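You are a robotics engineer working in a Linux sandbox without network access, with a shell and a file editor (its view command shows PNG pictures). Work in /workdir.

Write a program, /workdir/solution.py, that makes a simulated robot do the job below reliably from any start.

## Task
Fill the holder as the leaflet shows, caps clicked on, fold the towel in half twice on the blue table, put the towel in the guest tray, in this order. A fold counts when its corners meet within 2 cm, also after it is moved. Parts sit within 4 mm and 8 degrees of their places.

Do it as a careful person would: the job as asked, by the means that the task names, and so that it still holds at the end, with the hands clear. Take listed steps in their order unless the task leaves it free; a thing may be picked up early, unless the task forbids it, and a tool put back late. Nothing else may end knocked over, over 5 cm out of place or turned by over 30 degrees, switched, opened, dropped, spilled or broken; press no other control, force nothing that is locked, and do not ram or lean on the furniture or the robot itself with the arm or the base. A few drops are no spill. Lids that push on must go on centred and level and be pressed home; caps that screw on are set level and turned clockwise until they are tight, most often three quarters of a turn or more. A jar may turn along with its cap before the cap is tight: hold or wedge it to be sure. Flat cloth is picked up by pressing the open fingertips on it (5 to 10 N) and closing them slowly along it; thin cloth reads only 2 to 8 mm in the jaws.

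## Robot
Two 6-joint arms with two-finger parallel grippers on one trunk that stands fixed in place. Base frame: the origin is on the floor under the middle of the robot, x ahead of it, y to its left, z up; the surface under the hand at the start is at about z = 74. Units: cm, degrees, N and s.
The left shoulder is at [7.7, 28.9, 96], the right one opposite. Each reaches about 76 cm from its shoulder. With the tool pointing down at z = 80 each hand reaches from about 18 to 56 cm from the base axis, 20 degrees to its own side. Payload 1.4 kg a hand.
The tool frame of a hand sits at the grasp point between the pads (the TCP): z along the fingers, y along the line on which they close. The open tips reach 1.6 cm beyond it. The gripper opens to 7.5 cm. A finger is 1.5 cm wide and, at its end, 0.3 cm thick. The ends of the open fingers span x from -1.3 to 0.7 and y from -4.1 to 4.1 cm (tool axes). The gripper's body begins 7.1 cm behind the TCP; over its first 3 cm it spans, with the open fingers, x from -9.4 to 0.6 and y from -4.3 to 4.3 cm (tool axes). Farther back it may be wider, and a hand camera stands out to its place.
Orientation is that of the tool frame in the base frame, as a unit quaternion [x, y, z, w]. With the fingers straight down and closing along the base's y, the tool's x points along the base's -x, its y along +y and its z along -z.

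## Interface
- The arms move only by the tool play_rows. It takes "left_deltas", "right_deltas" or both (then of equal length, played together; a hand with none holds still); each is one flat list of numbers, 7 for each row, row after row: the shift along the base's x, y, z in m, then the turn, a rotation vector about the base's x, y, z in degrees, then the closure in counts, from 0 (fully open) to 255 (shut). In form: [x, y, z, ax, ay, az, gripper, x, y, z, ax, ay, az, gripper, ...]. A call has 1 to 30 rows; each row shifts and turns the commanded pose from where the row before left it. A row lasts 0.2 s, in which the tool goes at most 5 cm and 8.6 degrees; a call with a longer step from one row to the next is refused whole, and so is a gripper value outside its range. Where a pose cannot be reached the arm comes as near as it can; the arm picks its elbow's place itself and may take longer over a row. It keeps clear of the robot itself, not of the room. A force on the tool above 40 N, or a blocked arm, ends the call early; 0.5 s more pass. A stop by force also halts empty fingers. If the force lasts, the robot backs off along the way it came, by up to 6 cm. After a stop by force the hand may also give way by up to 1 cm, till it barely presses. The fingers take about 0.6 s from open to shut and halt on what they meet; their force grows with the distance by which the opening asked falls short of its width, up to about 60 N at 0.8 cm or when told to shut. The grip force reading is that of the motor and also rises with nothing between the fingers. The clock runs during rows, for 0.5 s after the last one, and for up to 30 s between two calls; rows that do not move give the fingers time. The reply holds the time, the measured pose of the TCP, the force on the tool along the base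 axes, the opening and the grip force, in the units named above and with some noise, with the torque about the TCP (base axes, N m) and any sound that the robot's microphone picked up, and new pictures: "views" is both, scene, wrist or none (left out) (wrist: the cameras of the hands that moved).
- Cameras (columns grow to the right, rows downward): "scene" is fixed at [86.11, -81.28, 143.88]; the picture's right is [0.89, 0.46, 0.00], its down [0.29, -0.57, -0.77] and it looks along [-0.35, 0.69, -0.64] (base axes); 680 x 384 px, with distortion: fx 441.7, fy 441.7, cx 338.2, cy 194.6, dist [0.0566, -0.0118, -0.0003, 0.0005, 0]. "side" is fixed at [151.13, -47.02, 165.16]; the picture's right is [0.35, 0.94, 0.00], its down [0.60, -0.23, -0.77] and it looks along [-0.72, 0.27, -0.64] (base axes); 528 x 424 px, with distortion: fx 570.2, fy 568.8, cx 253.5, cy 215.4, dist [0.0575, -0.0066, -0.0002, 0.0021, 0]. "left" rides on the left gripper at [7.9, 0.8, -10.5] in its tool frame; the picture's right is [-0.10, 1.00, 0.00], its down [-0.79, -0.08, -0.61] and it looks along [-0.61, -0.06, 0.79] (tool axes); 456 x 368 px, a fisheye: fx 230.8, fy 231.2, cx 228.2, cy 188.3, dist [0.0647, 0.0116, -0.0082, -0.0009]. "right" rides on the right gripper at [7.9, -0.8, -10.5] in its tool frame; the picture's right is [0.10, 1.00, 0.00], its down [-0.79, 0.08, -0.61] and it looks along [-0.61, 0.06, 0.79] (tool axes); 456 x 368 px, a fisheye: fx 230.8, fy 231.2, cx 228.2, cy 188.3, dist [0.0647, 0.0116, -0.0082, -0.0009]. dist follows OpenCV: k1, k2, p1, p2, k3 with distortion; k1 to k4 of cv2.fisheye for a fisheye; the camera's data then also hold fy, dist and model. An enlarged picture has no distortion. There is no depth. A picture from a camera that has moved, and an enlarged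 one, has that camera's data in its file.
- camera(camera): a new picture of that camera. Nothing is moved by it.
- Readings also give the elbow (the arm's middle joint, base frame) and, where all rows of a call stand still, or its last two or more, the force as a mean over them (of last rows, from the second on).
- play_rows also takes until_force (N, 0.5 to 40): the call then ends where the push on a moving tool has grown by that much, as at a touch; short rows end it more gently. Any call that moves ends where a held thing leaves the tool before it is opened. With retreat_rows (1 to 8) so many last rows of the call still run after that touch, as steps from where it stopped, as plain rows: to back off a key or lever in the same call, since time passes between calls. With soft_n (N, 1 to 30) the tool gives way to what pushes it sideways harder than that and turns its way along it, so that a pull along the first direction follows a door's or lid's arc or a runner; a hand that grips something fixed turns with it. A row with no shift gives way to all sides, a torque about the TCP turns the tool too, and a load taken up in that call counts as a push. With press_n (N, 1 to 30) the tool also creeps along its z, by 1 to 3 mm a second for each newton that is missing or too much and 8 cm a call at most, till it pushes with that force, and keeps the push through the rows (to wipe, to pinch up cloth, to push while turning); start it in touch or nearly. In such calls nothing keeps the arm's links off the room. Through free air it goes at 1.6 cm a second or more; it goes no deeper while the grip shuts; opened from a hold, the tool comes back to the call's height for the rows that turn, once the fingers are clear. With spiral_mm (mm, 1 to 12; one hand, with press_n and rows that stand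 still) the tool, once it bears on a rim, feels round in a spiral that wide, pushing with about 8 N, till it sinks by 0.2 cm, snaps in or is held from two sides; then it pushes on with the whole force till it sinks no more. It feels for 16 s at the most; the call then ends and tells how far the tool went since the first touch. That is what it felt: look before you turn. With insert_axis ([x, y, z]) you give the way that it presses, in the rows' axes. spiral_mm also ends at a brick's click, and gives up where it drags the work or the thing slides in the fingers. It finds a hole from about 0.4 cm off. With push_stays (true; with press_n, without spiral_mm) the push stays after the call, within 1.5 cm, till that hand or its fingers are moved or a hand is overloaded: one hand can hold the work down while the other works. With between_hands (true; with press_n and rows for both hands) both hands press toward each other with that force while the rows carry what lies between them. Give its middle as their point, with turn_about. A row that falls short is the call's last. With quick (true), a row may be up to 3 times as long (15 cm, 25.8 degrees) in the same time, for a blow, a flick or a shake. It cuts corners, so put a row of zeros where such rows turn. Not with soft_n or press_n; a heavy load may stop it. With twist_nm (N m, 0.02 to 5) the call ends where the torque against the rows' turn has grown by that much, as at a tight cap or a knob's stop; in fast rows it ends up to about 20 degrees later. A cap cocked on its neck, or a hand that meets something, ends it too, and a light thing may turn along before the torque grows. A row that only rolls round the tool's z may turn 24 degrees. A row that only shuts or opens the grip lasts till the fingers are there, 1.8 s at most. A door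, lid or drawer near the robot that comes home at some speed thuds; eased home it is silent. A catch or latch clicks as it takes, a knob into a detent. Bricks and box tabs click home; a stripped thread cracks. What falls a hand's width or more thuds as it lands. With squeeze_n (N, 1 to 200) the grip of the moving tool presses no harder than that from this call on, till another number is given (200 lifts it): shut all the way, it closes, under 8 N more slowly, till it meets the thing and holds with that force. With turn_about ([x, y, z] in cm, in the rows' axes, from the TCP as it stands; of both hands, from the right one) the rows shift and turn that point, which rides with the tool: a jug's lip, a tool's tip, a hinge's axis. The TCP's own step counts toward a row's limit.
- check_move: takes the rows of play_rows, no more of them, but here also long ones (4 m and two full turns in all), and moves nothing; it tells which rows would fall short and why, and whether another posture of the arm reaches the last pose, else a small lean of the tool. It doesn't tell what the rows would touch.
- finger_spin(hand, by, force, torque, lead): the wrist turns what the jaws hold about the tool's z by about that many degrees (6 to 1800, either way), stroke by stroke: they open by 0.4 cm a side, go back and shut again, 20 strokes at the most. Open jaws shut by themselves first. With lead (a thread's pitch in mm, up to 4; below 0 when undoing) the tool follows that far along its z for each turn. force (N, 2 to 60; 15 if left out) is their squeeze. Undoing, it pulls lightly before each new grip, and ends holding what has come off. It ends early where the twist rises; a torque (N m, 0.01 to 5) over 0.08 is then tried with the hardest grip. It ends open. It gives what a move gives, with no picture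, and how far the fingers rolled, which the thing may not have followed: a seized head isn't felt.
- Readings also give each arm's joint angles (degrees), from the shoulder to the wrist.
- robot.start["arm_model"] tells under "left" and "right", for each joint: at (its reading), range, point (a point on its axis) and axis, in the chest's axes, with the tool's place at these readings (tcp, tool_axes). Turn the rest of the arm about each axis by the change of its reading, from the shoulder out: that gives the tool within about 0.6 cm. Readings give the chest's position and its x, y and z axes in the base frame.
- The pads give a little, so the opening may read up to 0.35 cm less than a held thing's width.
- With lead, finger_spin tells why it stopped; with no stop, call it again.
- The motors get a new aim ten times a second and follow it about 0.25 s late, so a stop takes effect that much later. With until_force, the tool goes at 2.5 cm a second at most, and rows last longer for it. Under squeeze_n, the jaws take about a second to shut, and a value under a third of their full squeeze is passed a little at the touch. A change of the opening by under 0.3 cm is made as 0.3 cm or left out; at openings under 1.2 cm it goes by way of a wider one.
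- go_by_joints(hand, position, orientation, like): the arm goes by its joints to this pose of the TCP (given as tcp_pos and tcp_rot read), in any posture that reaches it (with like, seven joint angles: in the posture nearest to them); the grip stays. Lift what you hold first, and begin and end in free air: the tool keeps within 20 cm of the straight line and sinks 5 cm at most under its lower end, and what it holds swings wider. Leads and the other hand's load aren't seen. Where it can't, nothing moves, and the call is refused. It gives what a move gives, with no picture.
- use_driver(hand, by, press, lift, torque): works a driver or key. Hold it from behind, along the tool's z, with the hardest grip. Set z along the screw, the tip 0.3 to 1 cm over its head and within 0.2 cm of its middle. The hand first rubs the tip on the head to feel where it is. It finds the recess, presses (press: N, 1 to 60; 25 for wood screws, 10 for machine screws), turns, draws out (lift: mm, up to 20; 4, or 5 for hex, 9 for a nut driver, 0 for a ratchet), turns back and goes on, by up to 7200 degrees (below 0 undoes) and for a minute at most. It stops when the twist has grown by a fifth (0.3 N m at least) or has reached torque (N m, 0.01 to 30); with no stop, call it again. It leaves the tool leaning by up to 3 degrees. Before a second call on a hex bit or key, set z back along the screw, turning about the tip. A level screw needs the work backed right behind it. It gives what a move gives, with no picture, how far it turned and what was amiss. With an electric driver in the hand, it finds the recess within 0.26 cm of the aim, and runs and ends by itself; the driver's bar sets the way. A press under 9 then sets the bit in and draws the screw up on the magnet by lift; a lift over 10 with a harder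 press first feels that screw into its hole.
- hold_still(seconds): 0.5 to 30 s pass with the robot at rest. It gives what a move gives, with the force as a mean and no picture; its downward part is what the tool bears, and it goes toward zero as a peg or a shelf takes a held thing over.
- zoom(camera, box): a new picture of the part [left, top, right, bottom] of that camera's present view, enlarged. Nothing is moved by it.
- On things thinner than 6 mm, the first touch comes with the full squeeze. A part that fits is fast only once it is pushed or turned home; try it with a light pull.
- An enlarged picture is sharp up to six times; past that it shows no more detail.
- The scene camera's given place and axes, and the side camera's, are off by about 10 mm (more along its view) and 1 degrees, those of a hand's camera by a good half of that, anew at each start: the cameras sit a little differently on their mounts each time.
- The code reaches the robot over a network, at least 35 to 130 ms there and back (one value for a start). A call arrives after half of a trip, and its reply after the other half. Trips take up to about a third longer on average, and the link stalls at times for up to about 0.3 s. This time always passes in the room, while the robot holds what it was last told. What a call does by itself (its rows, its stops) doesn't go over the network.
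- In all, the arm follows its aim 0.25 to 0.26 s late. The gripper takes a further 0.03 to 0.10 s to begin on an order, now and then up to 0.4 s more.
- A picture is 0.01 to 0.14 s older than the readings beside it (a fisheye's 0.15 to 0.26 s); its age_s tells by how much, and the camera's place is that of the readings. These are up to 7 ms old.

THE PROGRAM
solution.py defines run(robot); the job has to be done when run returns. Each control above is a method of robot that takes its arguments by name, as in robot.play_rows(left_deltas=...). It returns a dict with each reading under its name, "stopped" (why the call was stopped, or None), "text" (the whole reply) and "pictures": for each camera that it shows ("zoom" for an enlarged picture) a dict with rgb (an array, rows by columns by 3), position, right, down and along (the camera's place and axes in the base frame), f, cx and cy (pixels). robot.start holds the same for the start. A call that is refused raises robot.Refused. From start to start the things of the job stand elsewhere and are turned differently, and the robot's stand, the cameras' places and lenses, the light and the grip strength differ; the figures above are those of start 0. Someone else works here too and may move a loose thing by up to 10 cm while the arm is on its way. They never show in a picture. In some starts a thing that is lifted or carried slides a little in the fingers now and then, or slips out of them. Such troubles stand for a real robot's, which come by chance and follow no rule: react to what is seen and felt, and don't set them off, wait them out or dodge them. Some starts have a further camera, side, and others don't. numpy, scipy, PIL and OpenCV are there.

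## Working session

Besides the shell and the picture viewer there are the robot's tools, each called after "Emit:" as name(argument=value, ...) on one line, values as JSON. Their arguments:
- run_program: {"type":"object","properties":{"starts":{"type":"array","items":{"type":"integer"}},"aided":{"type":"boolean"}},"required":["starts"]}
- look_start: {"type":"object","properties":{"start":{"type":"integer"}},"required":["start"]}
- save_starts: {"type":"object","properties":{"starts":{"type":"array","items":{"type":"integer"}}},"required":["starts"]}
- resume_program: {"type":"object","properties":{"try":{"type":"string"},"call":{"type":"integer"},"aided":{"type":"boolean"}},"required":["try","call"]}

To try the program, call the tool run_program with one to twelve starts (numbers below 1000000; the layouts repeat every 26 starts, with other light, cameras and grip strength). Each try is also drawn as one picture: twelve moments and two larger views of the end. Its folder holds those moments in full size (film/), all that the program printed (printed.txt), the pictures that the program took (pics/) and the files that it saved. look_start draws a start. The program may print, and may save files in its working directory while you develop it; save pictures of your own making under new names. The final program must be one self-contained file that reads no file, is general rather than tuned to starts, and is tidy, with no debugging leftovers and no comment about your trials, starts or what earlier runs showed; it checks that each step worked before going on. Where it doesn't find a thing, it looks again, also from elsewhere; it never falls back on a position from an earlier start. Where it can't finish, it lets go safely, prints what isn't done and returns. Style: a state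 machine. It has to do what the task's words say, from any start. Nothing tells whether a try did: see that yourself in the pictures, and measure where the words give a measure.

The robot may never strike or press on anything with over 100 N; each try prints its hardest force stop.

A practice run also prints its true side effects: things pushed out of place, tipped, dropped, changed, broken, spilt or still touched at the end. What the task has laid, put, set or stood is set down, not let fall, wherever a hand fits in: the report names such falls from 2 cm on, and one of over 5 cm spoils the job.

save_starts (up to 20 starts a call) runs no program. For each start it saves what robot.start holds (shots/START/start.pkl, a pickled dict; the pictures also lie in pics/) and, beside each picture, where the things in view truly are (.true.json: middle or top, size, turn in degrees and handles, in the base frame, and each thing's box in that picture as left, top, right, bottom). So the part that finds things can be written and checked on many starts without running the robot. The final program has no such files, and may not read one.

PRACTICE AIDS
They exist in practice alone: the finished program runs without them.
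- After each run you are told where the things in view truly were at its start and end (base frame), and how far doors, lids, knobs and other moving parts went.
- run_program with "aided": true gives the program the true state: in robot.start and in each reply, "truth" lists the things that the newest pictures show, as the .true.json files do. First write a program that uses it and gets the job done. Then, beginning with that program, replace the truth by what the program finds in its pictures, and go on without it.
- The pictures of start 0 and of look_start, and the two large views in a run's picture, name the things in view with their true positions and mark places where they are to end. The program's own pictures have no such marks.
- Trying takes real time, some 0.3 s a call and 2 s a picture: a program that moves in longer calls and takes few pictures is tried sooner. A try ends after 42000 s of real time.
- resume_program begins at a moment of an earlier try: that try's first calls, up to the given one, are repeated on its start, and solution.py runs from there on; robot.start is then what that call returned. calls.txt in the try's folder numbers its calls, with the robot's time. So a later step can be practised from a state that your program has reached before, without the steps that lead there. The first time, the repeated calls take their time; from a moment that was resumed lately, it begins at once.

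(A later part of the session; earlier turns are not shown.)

```bash
cd /workdir && cat src/j_job.py
```

```text
# ---------------------------------------------------------------------------------------------
# The state machine
# ---------------------------------------------------------------------------------------------

MOST_UNFOLDINGS = 40


class Job:
    def __init__(self, robot):
        self.link, self.scene = Link(robot), Scene()
        self.arms = self.left, self.right = [Arm(hand, self.link, self.scene) for hand in HANDS]
        self.left.other, self.right.other = self.right, self.left
        self.way = self.missing = None
        self.troubles = self.searches = self.picks = self.folds = self.refolds = 0
        self.towel = self.tips = self.ends = self.open_side = self.laid_at = None
        self.spread_site = self.fold_site = None
        self.unfoldings, self.let_go_at, self.shifted = [], [], False
        self.chance = np.random.default_rng(0)

    def survey(self):
        scene, pictures = self.scene, self.link.readings['pictures']
        views = []
        for camera in ('side', 'scene'):
            if camera in pictures:
                views.append(scene.view(camera, pictures[camera]))
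                scene.observe(views[-1])
        views += [arm.take_in(pictures[arm.hand]) for arm in self.arms]
        scene.find_fixtures(views)
        for arm in (self.right, self.left):
            arm.other.park()
            feet = np.array([scene.foot(thing) for thing in scene.things if thing.support > 0.45])
            holder = place(scene.holder)
            targets = [feet.mean(0), holder, (feet.mean(0) + holder) / 2] * 2
            if arm is self.right:
                targets = [holder, carry(scene.holder, [20, -12, 0]), (feet.mean(0) + holder) / 2] * 2
            views += [view for view in (look_at(arm, target) for target in targets) if view]
        scene.find_fixtures(views)
        return 'choose'

    def target(self, kind):
        """Where a thing of this kind goes next, and the bottle that a cap would go on."""
        if kind != CAP:
            return self.scene.hole(kind), None
        bottle = next(bottle for bottle in map(self.scene.seated, BOTTLES[3::-1]) if not bottle.capped)
        return self.scene.foot(bottle) + CAP_SEAT * UP, bottle

    def choose(self):
        """Bottles first, then caps; the far end of the holder before the near one."""
        scene = self.scene
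        wanted = [kind for kind in BOTTLES[::-1] if not scene.seated(kind)]
        if not wanted and all(scene.seated(kind).capped for kind in BOTTLES[:4]):
            return 'inspect'
        self.missing = next((kind for kind in wanted or [CAP] if not scene.loose(kind)), None)
        if self.missing is not None:
            return 'search'
        ways = [plan_carry(self.arms, thing, *self.target(kind)) for kind in wanted or [CAP] for thing in scene.loose(kind)]
        ways = [way for way in ways if way]
        if not ways:
            raise Trouble('there is no way to grip the things that are left')
        self.way = min(ways, key=lambda way: way.cost - 3 * way.thing.kind + 4 * way.thing.failures)
        return 'pick' if self.picks < 60 else 'give_up'

    def search(self):
        self.searches += 1
        target = self.scene.place_to_search(self.missing)
        if (target is None or self.searches > 10) and self.missing == CAP and not self.shifted:
            return 'shift_towel'
        if target is None or self.searches > 50:
            return 'give_up'
        look_with_either(self.arms, target, 0.3)
        return 'choose'

    def pick(self):
        self.picks += 1
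        self.way.thing.failures += 1
        pick_up(self.way)
        return 'put'

    def put(self):
        if not self.way.final:
            set_down(self.way)
        elif self.way.thing.kind == CAP:
            press_cap(self.way, self.target(CAP)[1])
        else:
            seat_bottle(self.way)
        return 'choose'

    def recover(self):
        """After trouble: find out what the hands still hold, get clear of the work and look."""
        holding = [arm for arm in self.arms if holds_cloth(arm)]
        if holding:
            put_down(holding)
        for arm in self.arms:
            if arm.load and arm.gap < width_of(arm.load.kind) - 0.9:
                self.scene.lose(arm.load, load_foot(arm))
                arm.load = None
            if arm.load and self.way.snapped:
                self.target(CAP)[1].capped = True
                let_go(arm)
            arm.rise()
            if arm.load:
                return 'replan'
        return 'choose' if self.scene.sought else 'view_towel'

    def replan(self):
        """The hand still holds its load: it tries once more, then sets the thing down to grip it anew."""
        way, arm = self.way, self.way.arm
        check_load(arm)
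        target, bottle = self.target(arm.load.kind)
        held = {(arm, way.slant): (0, way.pick)}
        again = cheapest_carry(way.thing, held, target, grasp_options([arm], arm.load.kind, target, 1.0, [bottle]), True)
        if again is None or way.setbacks:
            again = relay([arm], way.thing, held) or relay([arm], way.thing, held, None, 90) or again
        if again is None:
            raise Trouble(f'there is no place for the {NAMES[arm.load.kind]}')
        self.way, again.setbacks = again, way.setbacks + 1
        return 'put'

    def look_at_towel(self):
        scene = self.scene
        around = self.towel.middle if self.towel else scene.heap.mean(0) if len(scene.heap) else spot_towel(self.arms)
        around, self.laid_at = at_height(around, TABLE_Z) if self.laid_at is None else self.laid_at, None
        self.towel = survey_towel(self.arms, around, 2 ** self.folds)
        return self.towel

    def best_tips(self):
        """The towel's tips, those first that are most like corners; chance keeps a vain try from repeating."""
        return sorted(self.tips, key=lambda tip: self.chance.normal(0, 0.1) - tip.likeness - norm(tip.point - self.towel.middle) / 25)

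    def shift_towel(self):
        """A cap that is nowhere to be seen may lie under the towel."""
        scene, towel = self.scene, self.look_at_towel()
        self.tips = towel.tips()
        lanes = carry(sites(scene, 28, 16)[0], [(8, 9, 0), (8, -9, 0)])
        lanes = lanes[np.argsort(abs(norm(lanes.mean(1) - towel.middle) - 30) + abs(scene.inset(lanes) - 19).max(1))[:3]]
        shake_out(plan_shake(self.arms, self.best_tips(), lanes), towel)
        self.shifted, self.laid_at = True, lanes[0].mean(0)
        scene.find_heap(self.look_at_towel().views + fixed_views(self.link, scene))
        scene.search_anew(CAP, towel.middle)
        return 'choose'

    def inspect(self):
        """Looks whether the holder is filled as it should be; from then on only the towel and the tray matter."""
        scene = self.scene
        views = [view for kind in (ORANGE, PINK) for view in look_with_either(self.arms, scene.hole(kind) + 4 * UP, 0.5)]
        for bottle in map(scene.seated, BOTTLES):
            if scene.absent(views, bottle):
                scene.lose(bottle, scene.foot(bottle))
                return 'choose'
        scene.things, scene.sought = [thing for thing in scene.things if thing.seated], ()
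        self.troubles = 0
        look_at_tray(self.arms)
        return 'view_towel'

    def view_towel(self):
        """Judges from the towel's outline how far the folding has got. An untidy towel is opened and folded again."""
        towel = self.look_at_towel()
        if self.scene.tray_moved(towel.views) or self.fold_site is None:
            self.spread_site, self.fold_site = spreading_site(self.arms), folding_site(self.arms)
        if self.folds:
            near_side, depth, length = towel.box(self.open_side)
            self.ends = Corner.pair(near_side, length)[::self.fold_site[1]]
            in_tray = self.scene.within_tray(towel.points).min() > -2
            leeway = 1.5 + in_tray + 0.5 * self.refolds
            neat = abs(depth - SHORT / 2 - 0.9) < leeway and towel.area > 0.8 * depth * length
            if neat and self.folds == 2 and abs(length - LONG / 2 - 0.5) < leeway:
                return 'finish' if in_tray else 'stow'
            if neat and abs(length - LONG - 0.7) < leeway:
                self.folds = 1
                return 'fold_across'
            self.refolds += 1
        self.folds, self.tips = 0, towel.tips()
        return 'fold_lengthwise' if len(self.unfoldings) < MOST_UNFOLDINGS else 'give_up'

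    def shake_out(self):
        site, depth = self.spread_site
        lanes = carry(site @ shift(grid([depth / 2], [0, 3, -3, 6, -6, 9, -9], [0])), [(0, 24, 0), (0, -24, 0)])
        lane = lanes[self.scene.gap(lanes + UP).min(1).clip(0, 6).argmax()]
        self.unfoldings.append('shake')
        self.let_go_at = []
        shake_out(plan_shake(self.arms, self.best_tips(), [lane]), self.towel)
        self.laid_at = lane.mean(0)
        return 'view_towel'

    def spread_out(self):
        """Lifts the towel by two tips that lie far apart; those that hung lowest the last time are the surest."""
        site, depth = self.spread_site
        just_held = {min(self.tips, key=lambda tip: norm(tip.point - nip)) for nip in self.let_go_at}
        pairs = [pair for pair in combinations(self.tips, 2) if set(pair) != just_held
                 and norm(pair[0].point - pair[1].point) > SHORT + 3 and self.towel.promise(*pair) > 0.1]
        uphill = site[:3, 0] * 0.03 * (self.unfoldings[-1:] != ['shake'])
        pairs.sort(key=lambda pair: (pair[0].point + pair[1].point) @ uphill - self.towel.promise(*pair) + self.chance.normal(0, 0.05))
        plans = (plan_spread(self.arms, pair, site) for pair in pairs)
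        courses = next(filter(None, plans), None) if 'shake' in self.unfoldings[-5:] else None
        if courses is None:
            return 'shake_out'
        self.unfoldings.append('spread')
        spread_out(courses, self.towel, site, depth)
        self.let_go_at = [nip_of(arm) for arm in self.arms]
        self.laid_at = carry(site, [depth / 2, 0, 0])
        return 'view_towel'

    def fold_lengthwise(self):
        site, flap_side = self.fold_site
        worth_trying = self.towel.area > 0.58 * LONG * SHORT and self.unfoldings[-3:] != ['fold'] * 3
        least = 0.85 - 0.01 * len(self.unfoldings)
        plan = plan_fold(self.arms, self.towel, self.best_tips(), site, least) if worth_trying else None
        if plan is None:
            return 'spread_out'
        self.unfoldings.append('fold')
        edge = fold_lengthwise(*plan, site, flap_side)
        if edge is None:
            lay_out(self.arms, *self.spread_site)
            self.let_go_at = [nip_of(arm) for arm in self.arms]
            self.laid_at = carry(self.spread_site[0], [SHORT / 2, 0, 0])
        else:
            self.folds, self.open_side, self.laid_at = 1, azimuth(edge[:3, 0]), carry(edge, [SHORT / 4, 0, 0])
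        return 'view_towel'

    def fold_across(self):
        fold_across(self.arms, *self.ends)
        self.folds, self.laid_at = 2, carry(self.ends[1].pose, [SHORT / 4, -self.ends[1].side * LONG / 4, 0])
        return 'view_towel'

    def stow(self):
        corner = self.ends[1]
        look_at_tray(self.arms)
        arm, stance = take_stack(self.arms, corner)
        self.open_side = lay_stack(arm, corner.side, stance)
        self.laid_at = place(self.scene.tray) + 0.8 * UP
        return 'view_towel'

    def finish(self):
        self.withdraw()
        print('Done: the holder is filled and the folded towel lies in the tray.')

    def give_up(self):
        self.withdraw()
        for kind in BOTTLES:
            bottle = self.scene.seated(kind)
            if bottle is None:
                print(f'Not done: the {NAMES[kind]} is not in the holder.')
            if kind != PURPLE and not (bottle and bottle.capped):
                print(f'Not done: the {NAMES[kind]} has no cap on.')
        print(f'Not done: the towel does not lie folded in the tray; {self.folds} of its 2 folds are made.')

    def withdraw(self):
        """Sets down what the hands still hold and takes them away from the work."""
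        for arm in self.arms:
            try:
                if arm.load or holds_cloth(arm):
                    put_down([arm])
                arm.park()
            except Trouble as trouble:
                print(f'The {arm.hand} arm stays where it is: {trouble}.')

    STATES = ('survey', 'choose', 'search', 'pick', 'put', 'recover', 'replan', 'shift_towel', 'inspect', 'view_towel',
              'shake_out', 'spread_out', 'fold_lengthwise', 'fold_across', 'stow', 'finish', 'give_up')

    def work(self, state):
        """Runs the states, each of which names the next one."""
        while state in self.STATES:
            try:
                state = getattr(self, state)()
            except Trouble as trouble:
                print(f'Setback in {state}: {trouble}.')
                self.troubles += 1
                state = 'recover' if self.troubles < (10 if self.scene.sought else 25) else 'give_up'


def run(robot):
    Job(robot).work('survey')
```

```bash
cd /workdir && cat src/g_towel.py src/h_strokes.py
```

```text
# ---------------------------------------------------------------------------------------------
# Seeing the towel
# ---------------------------------------------------------------------------------------------

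LONG, SHORT = 39.5, 26.0
DIAGONAL = np.hypot(LONG, SHORT)
LAYER = 0.7
CELL = 0.25
# The least score of a corner that lies flat.
FLAT = 0.68
BANDS = np.array([0.15, 0.45, 0.9])


def disc(radius):
    return cv2.getStructuringElement(cv2.MORPH_ELLIPSE, (2 * round(radius / CELL) + 1,) * 2)


def corner_plan(side):
    """A square tip of cloth on the bare table, with a white stripe that runs beside its short edge."""
    def band(sign):
        return np.r_[grid(np.arange(1, 7.5), sign * BANDS), grid(-sign * BANDS, [-1, -2, -3, -4, -8.5, -9.5])]

    plan = [(np.array([[0.5, -0.5], [0.5, -1], [1, -0.5]]), {YELLOW: 0.1, TABLE: -0.1}),
            (band(-1), {YELLOW: 0.35, TABLE: -0.35}), (band(1), {YELLOW: -0.35, TABLE: 0.35}),
            (grid([0.9, 1.8, 2.7, 3.6], -np.linspace(4.4, 7.9, 8)), {WHITE: 0.6, OTHER: 0.6, TABLE: -0.3})]
    return [(points * (1, side), worth) for points, worth in plan]


class Corner:
    """A corner that lies flat. Its x runs along the short edge; side is 1 if the cloth lies right of that."""

    def __init__(self, pose, side, score=0.0):
        self.pose, self.side, self.score = pose, side, score
        self.point, self.heading = place(pose), azimuth(pose[..., :3, 0])

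    @classmethod
    def pair(cls, middle, length=LONG):
        """The left and the right end of an edge."""
        return [cls(middle @ shift([0, side * length / 2, 0]), side) for side in (1, -1)]

    def points_to(self, point):
        """By how many degrees its long edge misses a point."""
        return abs(wrap(azimuth(point - self.point) - self.heading + 90 * self.side))

    def frames(self, stroke):
        """Frames for the fingertips from rows of: way along the short edge, way outward, height and lean."""
        return self.pose[..., None, :, :] @ shift(stroke[:, :3] * (1, self.side, 1)) @ turn(0, -self.side * stroke[:, 3])

    def fitted(self, views, layers=1, reach=2.5, swing=12):
        z, template = TABLE_Z + LAYER * (layers - 0.5), corner_plan(self.side)
        plan, _ = match_plan(views, z, template, self.point, reach, self.heading + np.arange(-swing, swing + 1, 4), 0.3)
        plan, score = match_plan(views, z, template, plan, 0.5, plan[2] + np.arange(-4, 5), 0.1)
        return Corner(flat_pose(*plan), self.side, score)


def edge_between(left, right):
    """The middle of the edge between two corners, with x square to it."""
    return flat_pose(*(left.point + right.point)[:2] / 2, azimuth(left.point - right.point) - 90)


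class Tip:
    """A place where the towel's outline juts out: perhaps one of its corners."""

    def __init__(self, footprint, point, fill):
        self.point, self.fill = at_height(point, TABLE_Z), fill
        self.outward = azimuth(point - footprint.points[norm(footprint.points - point) < 5].mean(0))
        guesses = [Corner(flat_pose(*point[:2], self.outward - 135 * side), side) for side in (1, -1)]
        self.corner = max((guess.fitted(footprint.views, 1, 1.5, 20) for guess in guesses), key=lambda corner: corner.score)
        self.striped = footprint.stripe(self.corner, 6.0)

    @property
    def flat(self):
        return self.corner.score > FLAT and self.striped > 0.6 and self.fill > 0.25

    @property
    def likeness(self):
        """How much it looks like a corner, from 0 to 1."""
        return 1.0 if self.flat else np.clip((0.4 - self.fill) * 4, 0, 0.6) + 0.2 * max(self.striped, 0)


class Footprint:
    """The towel from above, as the part of a plane that all pictures show covered by it."""

    def __init__(self, views, around, z):
        axis = np.arange(-45, 45, CELL)
        self.views, self.cells = views, grid(axis + around[0], axis + around[1], [z]).reshape(len(axis), len(axis), 3)
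        labels = np.array([view.label_at(self.cells) for view in views])
        sights, bare = (labels < DARK).sum(0), np.isin(labels, (TABLE, BROWN)).any(0)
        yellow = ((labels == YELLOW).sum(0) > 0.4 * sights) & ~bare
        yellow = cv2.morphologyEx(yellow.astype(np.uint8), cv2.MORPH_OPEN, disc(0.25))
        cloth = cv2.morphologyEx(yellow, cv2.MORPH_CLOSE, disc(2.0)) & ~bare
        count, parts, stats, _ = cv2.connectedComponentsWithStats(cloth)
        self.mask = ndimage.binary_fill_holes(parts == (1 + stats[1:, 4].argmax() if count > 1 else -1))
        self.white = np.isin(labels, (WHITE, OTHER)).sum(0) > 0.4 * sights
        self.points = self.cells[self.mask]
        self.area = len(self.points) * CELL ** 2
        self.hidden = self.cells[(cv2.dilate(self.mask.astype(np.uint8), disc(1.5)) > 0) & (sights == 0)]

    @property
    def middle(self):
        return at_height(self.points.mean(0), TABLE_Z)

    def tips(self):
        fills = cv2.filter2D(self.mask.astype(np.float32), -1, disc(4) / disc(4).sum())
        outline = max(cv2.findContours(self.mask.astype(np.uint8), cv2.RETR_EXTERNAL, cv2.CHAIN_APPROX_NONE)[0], key=len)
        columns, rows = outline[:, 0].T
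        fills = ndimage.gaussian_filter1d(fills[rows, columns], 1.5, mode='wrap')
        jutting = (fills == ndimage.minimum_filter1d(fills, 25, mode='wrap')) & (fills < 0.42)
        return [Tip(self, point, fill) for point, fill in zip(self.cells[rows, columns][jutting], fills[jutting])]

    def box(self, heading):
        """The tightest rectangle round it: the middle of its near side, its depth and its length."""
        frames = turn(2, heading + np.arange(-44, 45, 0.5))
        local = carry(inverse(frames), self.points[::3] * (1, 1, 0))
        low, high = local.min(1), local.max(1)
        best = (high - low)[:, :2].prod(1).argmin()
        near = frames[best] @ shift([low[best, 0], (low[best, 1] + high[best, 1]) / 2, TABLE_Z])
        return near, *(high - low)[best, :2]

    def still_there(self, view):
        core = self.cells[cv2.erode(self.mask.astype(np.uint8), disc(1.0)) > 0]
        labels = view.label_at(core)
        return np.sum(labels == TABLE) < 0.05 * np.sum(labels < DARK) + 100

    def stripe(self, corner, distance):
        """How plainly a white stripe meets a corner's long edge at about this distance from it."""
        aside = np.arange(-4, 4.1, 0.4)
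        lines = carry(corner.pose, grid(np.arange(-0.5, 9, CELL), -corner.side * (distance + aside), [0]))
        index = tuple(np.round((lines - self.cells[0, 0])[:, :2] / CELL).astype(int).clip(0, len(self.cells) - 1).T)
        cloth, white = (layer[index].reshape(-1, len(aside)) for layer in (self.mask, self.white))
        inward = np.cumsum(cloth, 0) * CELL
        whiteness = (cloth & white & (inward > 0.5) & (inward <= 4.5)).sum(0) * CELL / 4
        return whiteness[abs(aside) < 1.7].max() - np.median(whiteness)

    def promise(self, *tips):
        """How well the towel is likely to hang from two tips: best from the ends of a long edge that lies on top."""
        span = norm(tips[0].point - tips[1].point)
        value = (min(span, 44) - 38) / 10 + (tips[0].likeness + tips[1].likeness) / 2
        for tip, other in (tips, tips[::-1]):
            if tip.flat and tip.corner.points_to(other.point) < 18 and span < LONG + 1.5:
                side = tip.corner.side
                edge = Corner(flat_pose(*tip.point[:2], azimuth(other.point - tip.point) + 90 * side), side)
                return value + (1.5 * other.likeness if self.stripe(edge, LONG / 2 - 0.5) > 0.6 else -0.6)
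        return value


def survey_towel(arms, around, layers):
    """Looks down on the towel from two places, and again wherever its outline is hidden."""
    aside = arms[0].scene.table[:3, 0] * (9 if layers < 4 else 3)
    in_tray = arms[0].scene.within_tray(around) > 3
    views, targets = fixed_views(arms[0].link, arms[0].scene) if in_tray else [], [around - aside, around + aside]
    for _ in range(3):
        for target in targets:
            views += look_with_either(arms, target, 0.0, 2.0)
        footprint = Footprint(views or fixed_views(arms[0].link, arms[0].scene), around, around[2] + LAYER * layers / 2)
        if footprint.area < 100:
            around, views = spot_towel(arms), []
            targets = [around - aside, around + aside]
        elif len(footprint.hidden) * CELL ** 2 > 12:
            targets = footprint.hidden[np.argsort(footprint.hidden @ aside)[[0, -1]]]
        else:
            break
    if footprint.area < 100:
        raise Trouble('the towel is not to be seen')
    return footprint


def fixed_views(link, scene):
    return [scene.view(camera, link.call('camera', camera=camera)['pictures'][camera])
            for camera in ('side', 'scene') if camera in scene.blues]


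def look_at_tray(arms):
    scene = arms[0].scene
    views = look_with_either(arms, place(scene.tray), 0.0, 2.0) + fixed_views(arms[0].link, scene)
    if not scene.find_tray(views, place(scene.tray), 14):
        raise Trouble('the tray is not to be seen')


def spot_towel(arms):
    """Where the fixed cameras show the towel."""
    link, scene = arms[0].link, arms[0].scene
    footprint = Footprint(fixed_views(link, scene), carry(scene.holder, [0, -15, 0]), TABLE_Z + 1)
    if footprint.area < 20:
        raise Trouble('the towel is not to be seen')
    return footprint.middle


# ---------------------------------------------------------------------------------------------
# Planning the ways of the towel
# ---------------------------------------------------------------------------------------------

NIP = np.array([0.2, 0.0, 1.6])
TILTS = np.arange(-25, 76, 7.5)
SWIVELS_ON_CLOTH = np.arange(-60, 61, 20)
LEANS = np.array([-20, -10, 0, 12, 24, 36, 48])
# Degrees by which the hand's stance may stray: while the cloth lies, while it bends and while it hangs.
FIRM, EASY, FREE = 5, 20, 35
DEAR = 10


class EdgeGrip:
    """A pinch across a short edge: one fingertip stays on the cloth, the other sweeps the hem up against it."""

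    CLEAR = 1.2

    def __init__(self, layers, along, opening, leans):
        self.layers, self.along, self.opening, self.leans = layers, along, opening, leans
        self.hem = opening - self.CLEAR
        self.start = np.array([[3.5, -1, 10, leans[0], EASY], [along, -self.hem, 0, leans[1], FIRM]])


def stroke(along, outward, height, lean, give):
    """A way for the fingertips in the axes of a corner."""
    return np.stack(np.broadcast_arrays(along, outward, height, lean, give), -1).astype(float)


def drawn(sunk, drag, scale):
    """How far the hand has gone ahead once it has sunk so far: it first draws the hanging end straight."""
    return np.maximum(sunk, 0) + drag * (1 - np.exp(-np.maximum(sunk + 1, 0) / scale))


def first_fold_strokes(grip):
    """Peeling the towel up, laying its lower half away from the robot, and bringing the upper half back."""
    sunk, angles = np.array([-4, -2, -0.5, 1, 2.5, 5, 8, 11]), np.radians([90, 70, 50, 35, 20, 0])
    radius = 12.25 - grip.along
    peel = stroke(grip.along + np.array([1, 4]), -grip.hem, [6, 14], 14, [EASY, FREE])
    lay = stroke(drawn(sunk + 1, 4.5, 2) - 4.5, 0, SHORT - grip.along - sunk, 10, FREE)
    arc = stroke(12.6 - radius * np.cos(angles), 0, 1.7 + 0.9 * radius * np.sin(angles), 10, [EASY] * 5 + [FIRM])
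    return np.r_[grip.start, peel], np.r_[lay, arc]


def second_fold_stroke(grip):
    """A look at the strip's other end, the pinch, an arc to that end, and the way out from under the hem."""
    angles, radius = np.radians(np.arange(18, 181, 18)), LONG / 2 - grip.hem + 0.2
    shares = (1 - np.cos(angles)) / 2
    arc = stroke(grip.along, -grip.hem - 2 * radius * shares, 2.8 * shares + 0.8 * radius * np.sin(angles),
                 np.linspace(grip.leans[1], 5, 10), [EASY] * 9 + [15])
    return np.r_[[(3.5, 3 - LONG, 11, 10, EASY)], grip.start, arc, arc[-1:] + (0, -2.5, 3.5, 0, 0)]


def carry_strokes(grip):
    """Lifting the stack by its corners, and laying it down with the crease first."""
    sunk = np.array([-4, 0, 1.5, 3.5, 6, 10, 14, 17.7])
    ahead, aside = 0.85 * drawn(sunk, 4.7, 4), np.interp(sunk, (2, 17.7), (1.6 * (6.7 - grip.along), 0))
    lift = stroke(grip.along + aside[0] * np.array([0, 0.1, 0.3, 0.6]), -grip.hem - np.array([1, 4, 9, 13]), [5, 11, 17, 23],
                  grip.leans[1], [10, 15, EASY, EASY])
    lay = stroke(grip.along + aside, ahead - ahead[-1] - 3.2, 19 - sunk, np.linspace(35, grip.leans[1], 8), [EASY] + [8] * 6 + [FIRM])
    return np.r_[grip.start, lift], lay


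SHEET_GRIP = EdgeGrip(1, 1.6, 3.5, (10, 16))
STRIP_GRIP = EdgeGrip(2, 6.5, 5.0, (14, 22))
STACK_GRIP = EdgeGrip(4, 5.0, 7.0, (20, 28))
PEEL, FIRST_FOLD = first_fold_strokes(SHEET_GRIP)
SECOND_FOLD = second_fold_stroke(STRIP_GRIP)
LIFT_STACK, LAY_STACK = carry_strokes(STACK_GRIP)


def effort(arm, poses, opening):
    """How awkward poses are for an arm: without end where they are out of reach or something is in the way."""
    angles, slack = arm.reach(poses)
    cost, near = np.full(slack.shape, np.inf), slack > 1
    centres, radii = arm.balls(angles[near], opening)
    over_table = np.where(radii > 1.3, centres[..., 2] - TABLE_Z - 1.5, 9)
    room = (np.minimum(arm.scene.gap(centres, hollow=True), over_table) - radii) * np.where(radii < 0.7, 2.5, 1)
    room = np.minimum(room.min(-1), arm.body_room(angles[near], opening))
    cost[near] = np.where(room > 0.3, 8 / np.minimum(slack[near], 16) + 1 / np.clip(room, 0.3, 3), np.inf)
    return cost


class Course:
    """An arm's way through frames for its fingertips, priced for each stance (tilt) of the hand.

    At each frame the hand may tilt and swivel from that stance by about the degrees given, and lean more or less.
    """

    def __init__(self, arm, frames, give, opening, swivels=(0,), leans=(0,)):
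        stances, choices = grid([0], TILTS), grid(swivels, TILTS, leans)
        holds = turn(0, -choices[:, 2]) @ tool_pose(0 * UP, *choices[:, :2].T) @ shift(-NIP)
        self.options = frames[..., None, :, :] @ holds
        straying = (norm(stances[:, None] - choices[:, :2]) / np.reshape(give, (-1, 1, 1))) ** 2 + (choices[:, 2] / 30) ** 2
        cost = effort(arm, self.options, opening)[..., None, :] + straying
        self.picks, cost = cost.argmin(-1), cost.min(-1)
        self.costs = cost.mean(-2) + 0.3 * cost.max(-2) + abs(TILTS - 10) / 40
        self.arm, self.cost = arm, self.costs.min(-1)

    @classmethod
    def along(cls, arm, opening, *parts, **freedom):
        """The course for strokes, each given with its corner."""
        frames = np.concatenate([corner.frames(rows) for corner, rows in parts], -3)
        return cls(arm, frames, np.concatenate([rows[:, 4] for _, rows in parts]), opening, **freedom)

    def poses(self, stance=None):
        stance = self.costs.argmin() if stance is None else stance
        if np.isinf(self.costs[stance]):
            raise Trouble(f'the {self.arm.hand} arm has no way with the towel')
        return self.options[np.arange(len(self.options)), self.picks[:, stance]]


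def apart(courses):
    """The least distance between the two arms along their courses."""
    (left, left_radii), (right, right_radii) = (course.arm.balls(course.arm.reach(course.poses())[0], 3.5) for course in courses)
    return (norm(left[:, :, None] - right[:, None]) - left_radii[:, None] - right_radii).min()


def sites(scene, length, depth):
    """Free rectangles on the table, as the middles of their near sides, and the room round them."""
    along, inset, yaw = grid(np.arange(-33, 25, 3), np.arange(2.5, 17, 1.5), [-16, -8, 0, 8, 16]).T
    along = along + carry(inverse(scene.table), place(scene.holder))[0]
    frames = scene.table @ shift(np.c_[along, inset, 0 * yaw]) @ turn(2, 90 + yaw)
    cloth = carry(frames, grid(np.linspace(0, depth, 6), np.linspace(-0.5, 0.5, 13) * length, [1]))
    room = np.minimum(scene.gap(cloth), scene.inset(cloth)).min(-1)
    return frames[room > 1.5], room[room > 1.5]


class Berth:
    """An arm's ways of laying a stack in the tray: with its corners at either end, and a little askew if need be."""

    def __init__(self, arm, side):
        end, skew, aside, along = grid([0, 180], np.arange(-24, 25, 8), np.arange(-2.4, 2.5, 1.2), [-1.5, 0, 1.5]).T
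        frames = (arm.scene.tray @ turn(2, end) @ shift(np.c_[aside, along, 0 * end]) @ turn(2, skew)
                  @ shift([-SHORT / 4 - 0.7, side * LONG / 4, 0]))
        sideways = abs(skew) / 6 + abs(aside)
        for allowed in (1.4, 2.8, 4.1):
            fits = sideways < allowed
            self.courses = [Course.along(arm, 4, (Corner(frame, side), LAY_STACK), leans=side * LEANS) for frame in frames[fits]]
            costs = np.array([course.costs for course in self.courses]) + (0.6 * sideways ** 2 + abs(along) / 3)[fits, None]
            if costs.min() < DEAR or norm(place(arm.scene.tray) - arm.linkage.base) > 85:
                break
        self.picks, self.costs = costs.argmin(0), costs.min(0)

    def poses(self, stance):
        return self.courses[self.picks[stance]].poses(stance)


def swing_to(arm, goal):
    """The way to a pose on which the hanging stack keeps off the bottles: the arm draws in or rises if need be."""
    shares, ways = np.linspace(0, 1, 13)[1:, None], []
    for delay, inward, lift in grid([1, 3], [0, 6, 12], [0, 4, 8]):
        angles = arm.angles + (arm.reach(goal)[0] - arm.angles) * shares ** (1, delay, delay, delay, 1, 1)
        poses = arm.drift @ arm.calibration.true_links(arm.hand, angles)[:, 6]
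        poses = shift((lift * UP - inward * level(arm.heading_to(place(poses)))) * np.sin(np.pi * shares)) @ poses
        hem = place(poses @ shift(NIP))[:, None] + np.r_[4.5 * CIRCLE, 9 * CIRCLE] - (LONG / 2 + 1) * UP
        room = box_gap(arm.scene.holder, (-13, -1.7, -20), (13, 1.7, CEILING - TABLE_Z), hem).min(1)
        ways.append((effort(arm, poses, 1.5).clip(0, 50).max() + (delay + inward + lift) / 12 - room.clip(-9, 2.5).sum(), poses))
    return min(ways, key=lambda way: way[0])[1]


def folding_site(arms):
    """Where the strip's open side should lie so that all that follows is in reach, and the side of its flap."""
    frames, room = sites(arms[0].scene, LONG + 2, SHORT / 2 + 0.5)
    first = 12 / np.minimum(room, 6) + sum(Course.along(arm, SHEET_GRIP.opening, (corner, FIRST_FOLD[[0, 7, -1]])).cost
                                           for arm, corner in zip(arms, Corner.pair(frames, LONG - 2)))
    frames, first = frames[np.isfinite(first)], first[np.isfinite(first)]
    ends, plans = Corner.pair(frames), []
    for flap, end in (ends, ends[::-1]):
        berths = {arm: Berth(arm, end.side).costs for arm in arms}
        carries = [(Course.along(arm, STACK_GRIP.opening, (end, LIFT_STACK[[1, -1]])).costs + berth).min(-1)
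                   for arm, berth in berths.items() if np.isfinite(berth).any()]
        cost = first + np.min(carries, 0, initial=np.inf)
        for index in np.argsort(cost)[:min(40, np.isfinite(cost).sum())]:
            flips = (Corner(flap.pose[index] @ shift([(0, 0, 0), (-3.5, 0, 0)]), flap.side), SECOND_FOLD[::2])
            second = np.min([Course.along(arm, STRIP_GRIP.opening, flips).cost for arm in arms], 0).clip(0, (np.inf, DEAR)).mean()
            plans.append((cost[index] + second, index, flap.side))
    cost, index, side = min(plans, default=(np.inf, 0, 0))
    if np.isinf(cost):
        raise Trouble('there is no place to fold the towel')
    return frames[index], side


def spreading_stroke(height, depth):
    """Laying the towel from two hands, away from the robot, with its lower edge drawn flat."""
    sunk = np.r_[-2, 0, 1.5, np.linspace(4, height - 3.5, 4)]
    return stroke(np.minimum(drawn(sunk, 5, 2) - 5, depth - 2), 0, height - 2 - sunk, 0, FREE)


def spreading_site(arms):
    """The place where the towel can be laid out deepest with its near corners easy to pinch, and that depth."""
    best = (np.inf, None, 0)
    for depth in (25, 23.5, 22, 19, 16):
        frames, room = sites(arms[0].scene, LONG + 4, depth)
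        cost = 6 / np.minimum(room, 4) - depth / 2.5
        for arm, corner in zip(arms, Corner.pair(frames, LONG - 2)):
            rows = spreading_stroke(29, depth)[::3]
            cost = cost + Course(arm, corner.frames(rows), FREE, 3.5, SWIVELS_ON_CLOTH[1::2]).cost
            for stray in ((-3, 1.5, 0, 0, 0), (4, 0, 0, 0, 0)):
                cost = cost + Course.along(arm, SHEET_GRIP.opening + 2, (corner, SHEET_GRIP.start + stray)).cost / 2
        if len(cost) and cost.min() < best[0]:
            best = (cost.min(), frames[cost.argmin()], depth)
    if best[1] is None:
        raise Trouble('there is no place to spread the towel')
    return best[1:]


def feasible(courses):
    return all(course.cost < DEAR for course in courses) and apart(courses) > 2


def plan_fold(arms, footprint, tips, site, least):
    """Both arms' courses for the first fold and the corners they start from, if a long edge lies flat."""
    for pair in permutations([tip for tip in tips if tip.flat and tip.corner.score > least], 2):
        left, right = corners = [tip.corner for tip in pair]
        facing = max(left.points_to(right.point), right.points_to(left.point)) < 30
        if left.side > right.side and facing and footprint.promise(*pair) > 2:
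            courses = [Course.along(arm, SHEET_GRIP.opening, (corner, PEEL), (end, FIRST_FOLD))
                       for arm, corner, end in zip(arms, corners, Corner.pair(site, LONG - 4))]
            if feasible(courses):
                return courses, corners
    return None


def course_from(arm, tip, frames, give):
    """The easiest course that begins with a pinch at a tip of the towel and goes on through these frames."""
    ways = [(STRIP_GRIP, tip.point - STRIP_GRIP.hem * level(tip.outward), tip.outward + swing, 1 + abs(swing) / 25)
            for swing in (0, -25, 25, -50, 50)]
    if tip.flat:
        ways.append((SHEET_GRIP, place(tip.corner.frames(SHEET_GRIP.start)[1]), tip.corner.heading + 90 * tip.corner.side, 0))
    courses = []
    for grip, nip, outward, price in ways:
        side = 1 if wrap(outward - azimuth(frames[0, :3, 0])) > 0 else -1
        hem = Corner(flat_pose(*nip[:2], outward - 90 * side) @ shift([-grip.along, side * grip.hem, 0]), side)
        pinches = raised(hem.frames(grip.start)[1], np.array([0, 4, 10.5]))
        course = Course(arm, np.r_[pinches, frames], [FIRM, 10, EASY] + [give] * len(frames), grip.opening + 2, SWIVELS_ON_CLOTH)
        astride_rim = abs(arm.scene.within_tray(np.linspace(nip, nip + grip.opening * level(outward), 6))).min() < 1.5
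        course.grip, course.hem, course.cost = grip, hem, course.cost + price + DEAR * astride_rim
        courses.append(course)
    return min(courses, key=lambda course: course.cost)


def plan_spread(arms, tips, site):
    """Both arms' courses from a pinch at two tips of the towel to where it hangs over the site."""
    tips = sorted(tips, key=lambda tip: -tip.point @ site[:3, 1])
    middles = raised(between(edge_between(*tips), site @ shift([-5, 0, 0]), [0.1, 0.3, 0.55, 0.8, 1]),
                     np.array([17, 23, 27, 29, 29]))
    ends = Corner.pair(middles, norm(tips[0].point - tips[1].point) - 8)
    courses = [course_from(arm, tip, end.pose, FREE) for arm, tip, end in zip(arms, tips, ends)]
    return courses if feasible(courses) else None


def shaking_course(arm, tip, start, end):
    """From a pinch up to where the towel hangs free, and down a slope that lays it out."""
    shares = np.array([(0.1, 0.1, 0.45), (0.3, 0.3, 0.68), (0.65, 0.65, 0.88), (1, 1, 1)])
    nip = tip.point - 3 * level(tip.outward)
    points = np.r_[nip + (start - nip) * shares, np.linspace(start, end, 7)[1:]]
    return course_from(arm, tip, shift(points) @ turn(2, arm.heading_to(points)), 60)


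def plan_shake(arms, tips, lanes):
    """The easiest course that hangs the towel from one of its tips, the first if it can be, and lays it in a lane."""
    for tip in tips:
        for height in (48, 43, 38):
            course = min((shaking_course(arm, tip, start + height * UP, end + 2 * UP)
                          for arm in arms for lane in lanes for start, end in (lane, lane[::-1])), key=lambda course: course.cost)
            if course.cost < DEAR:
                return course
    raise Trouble('no tip of the towel is within reach')
```

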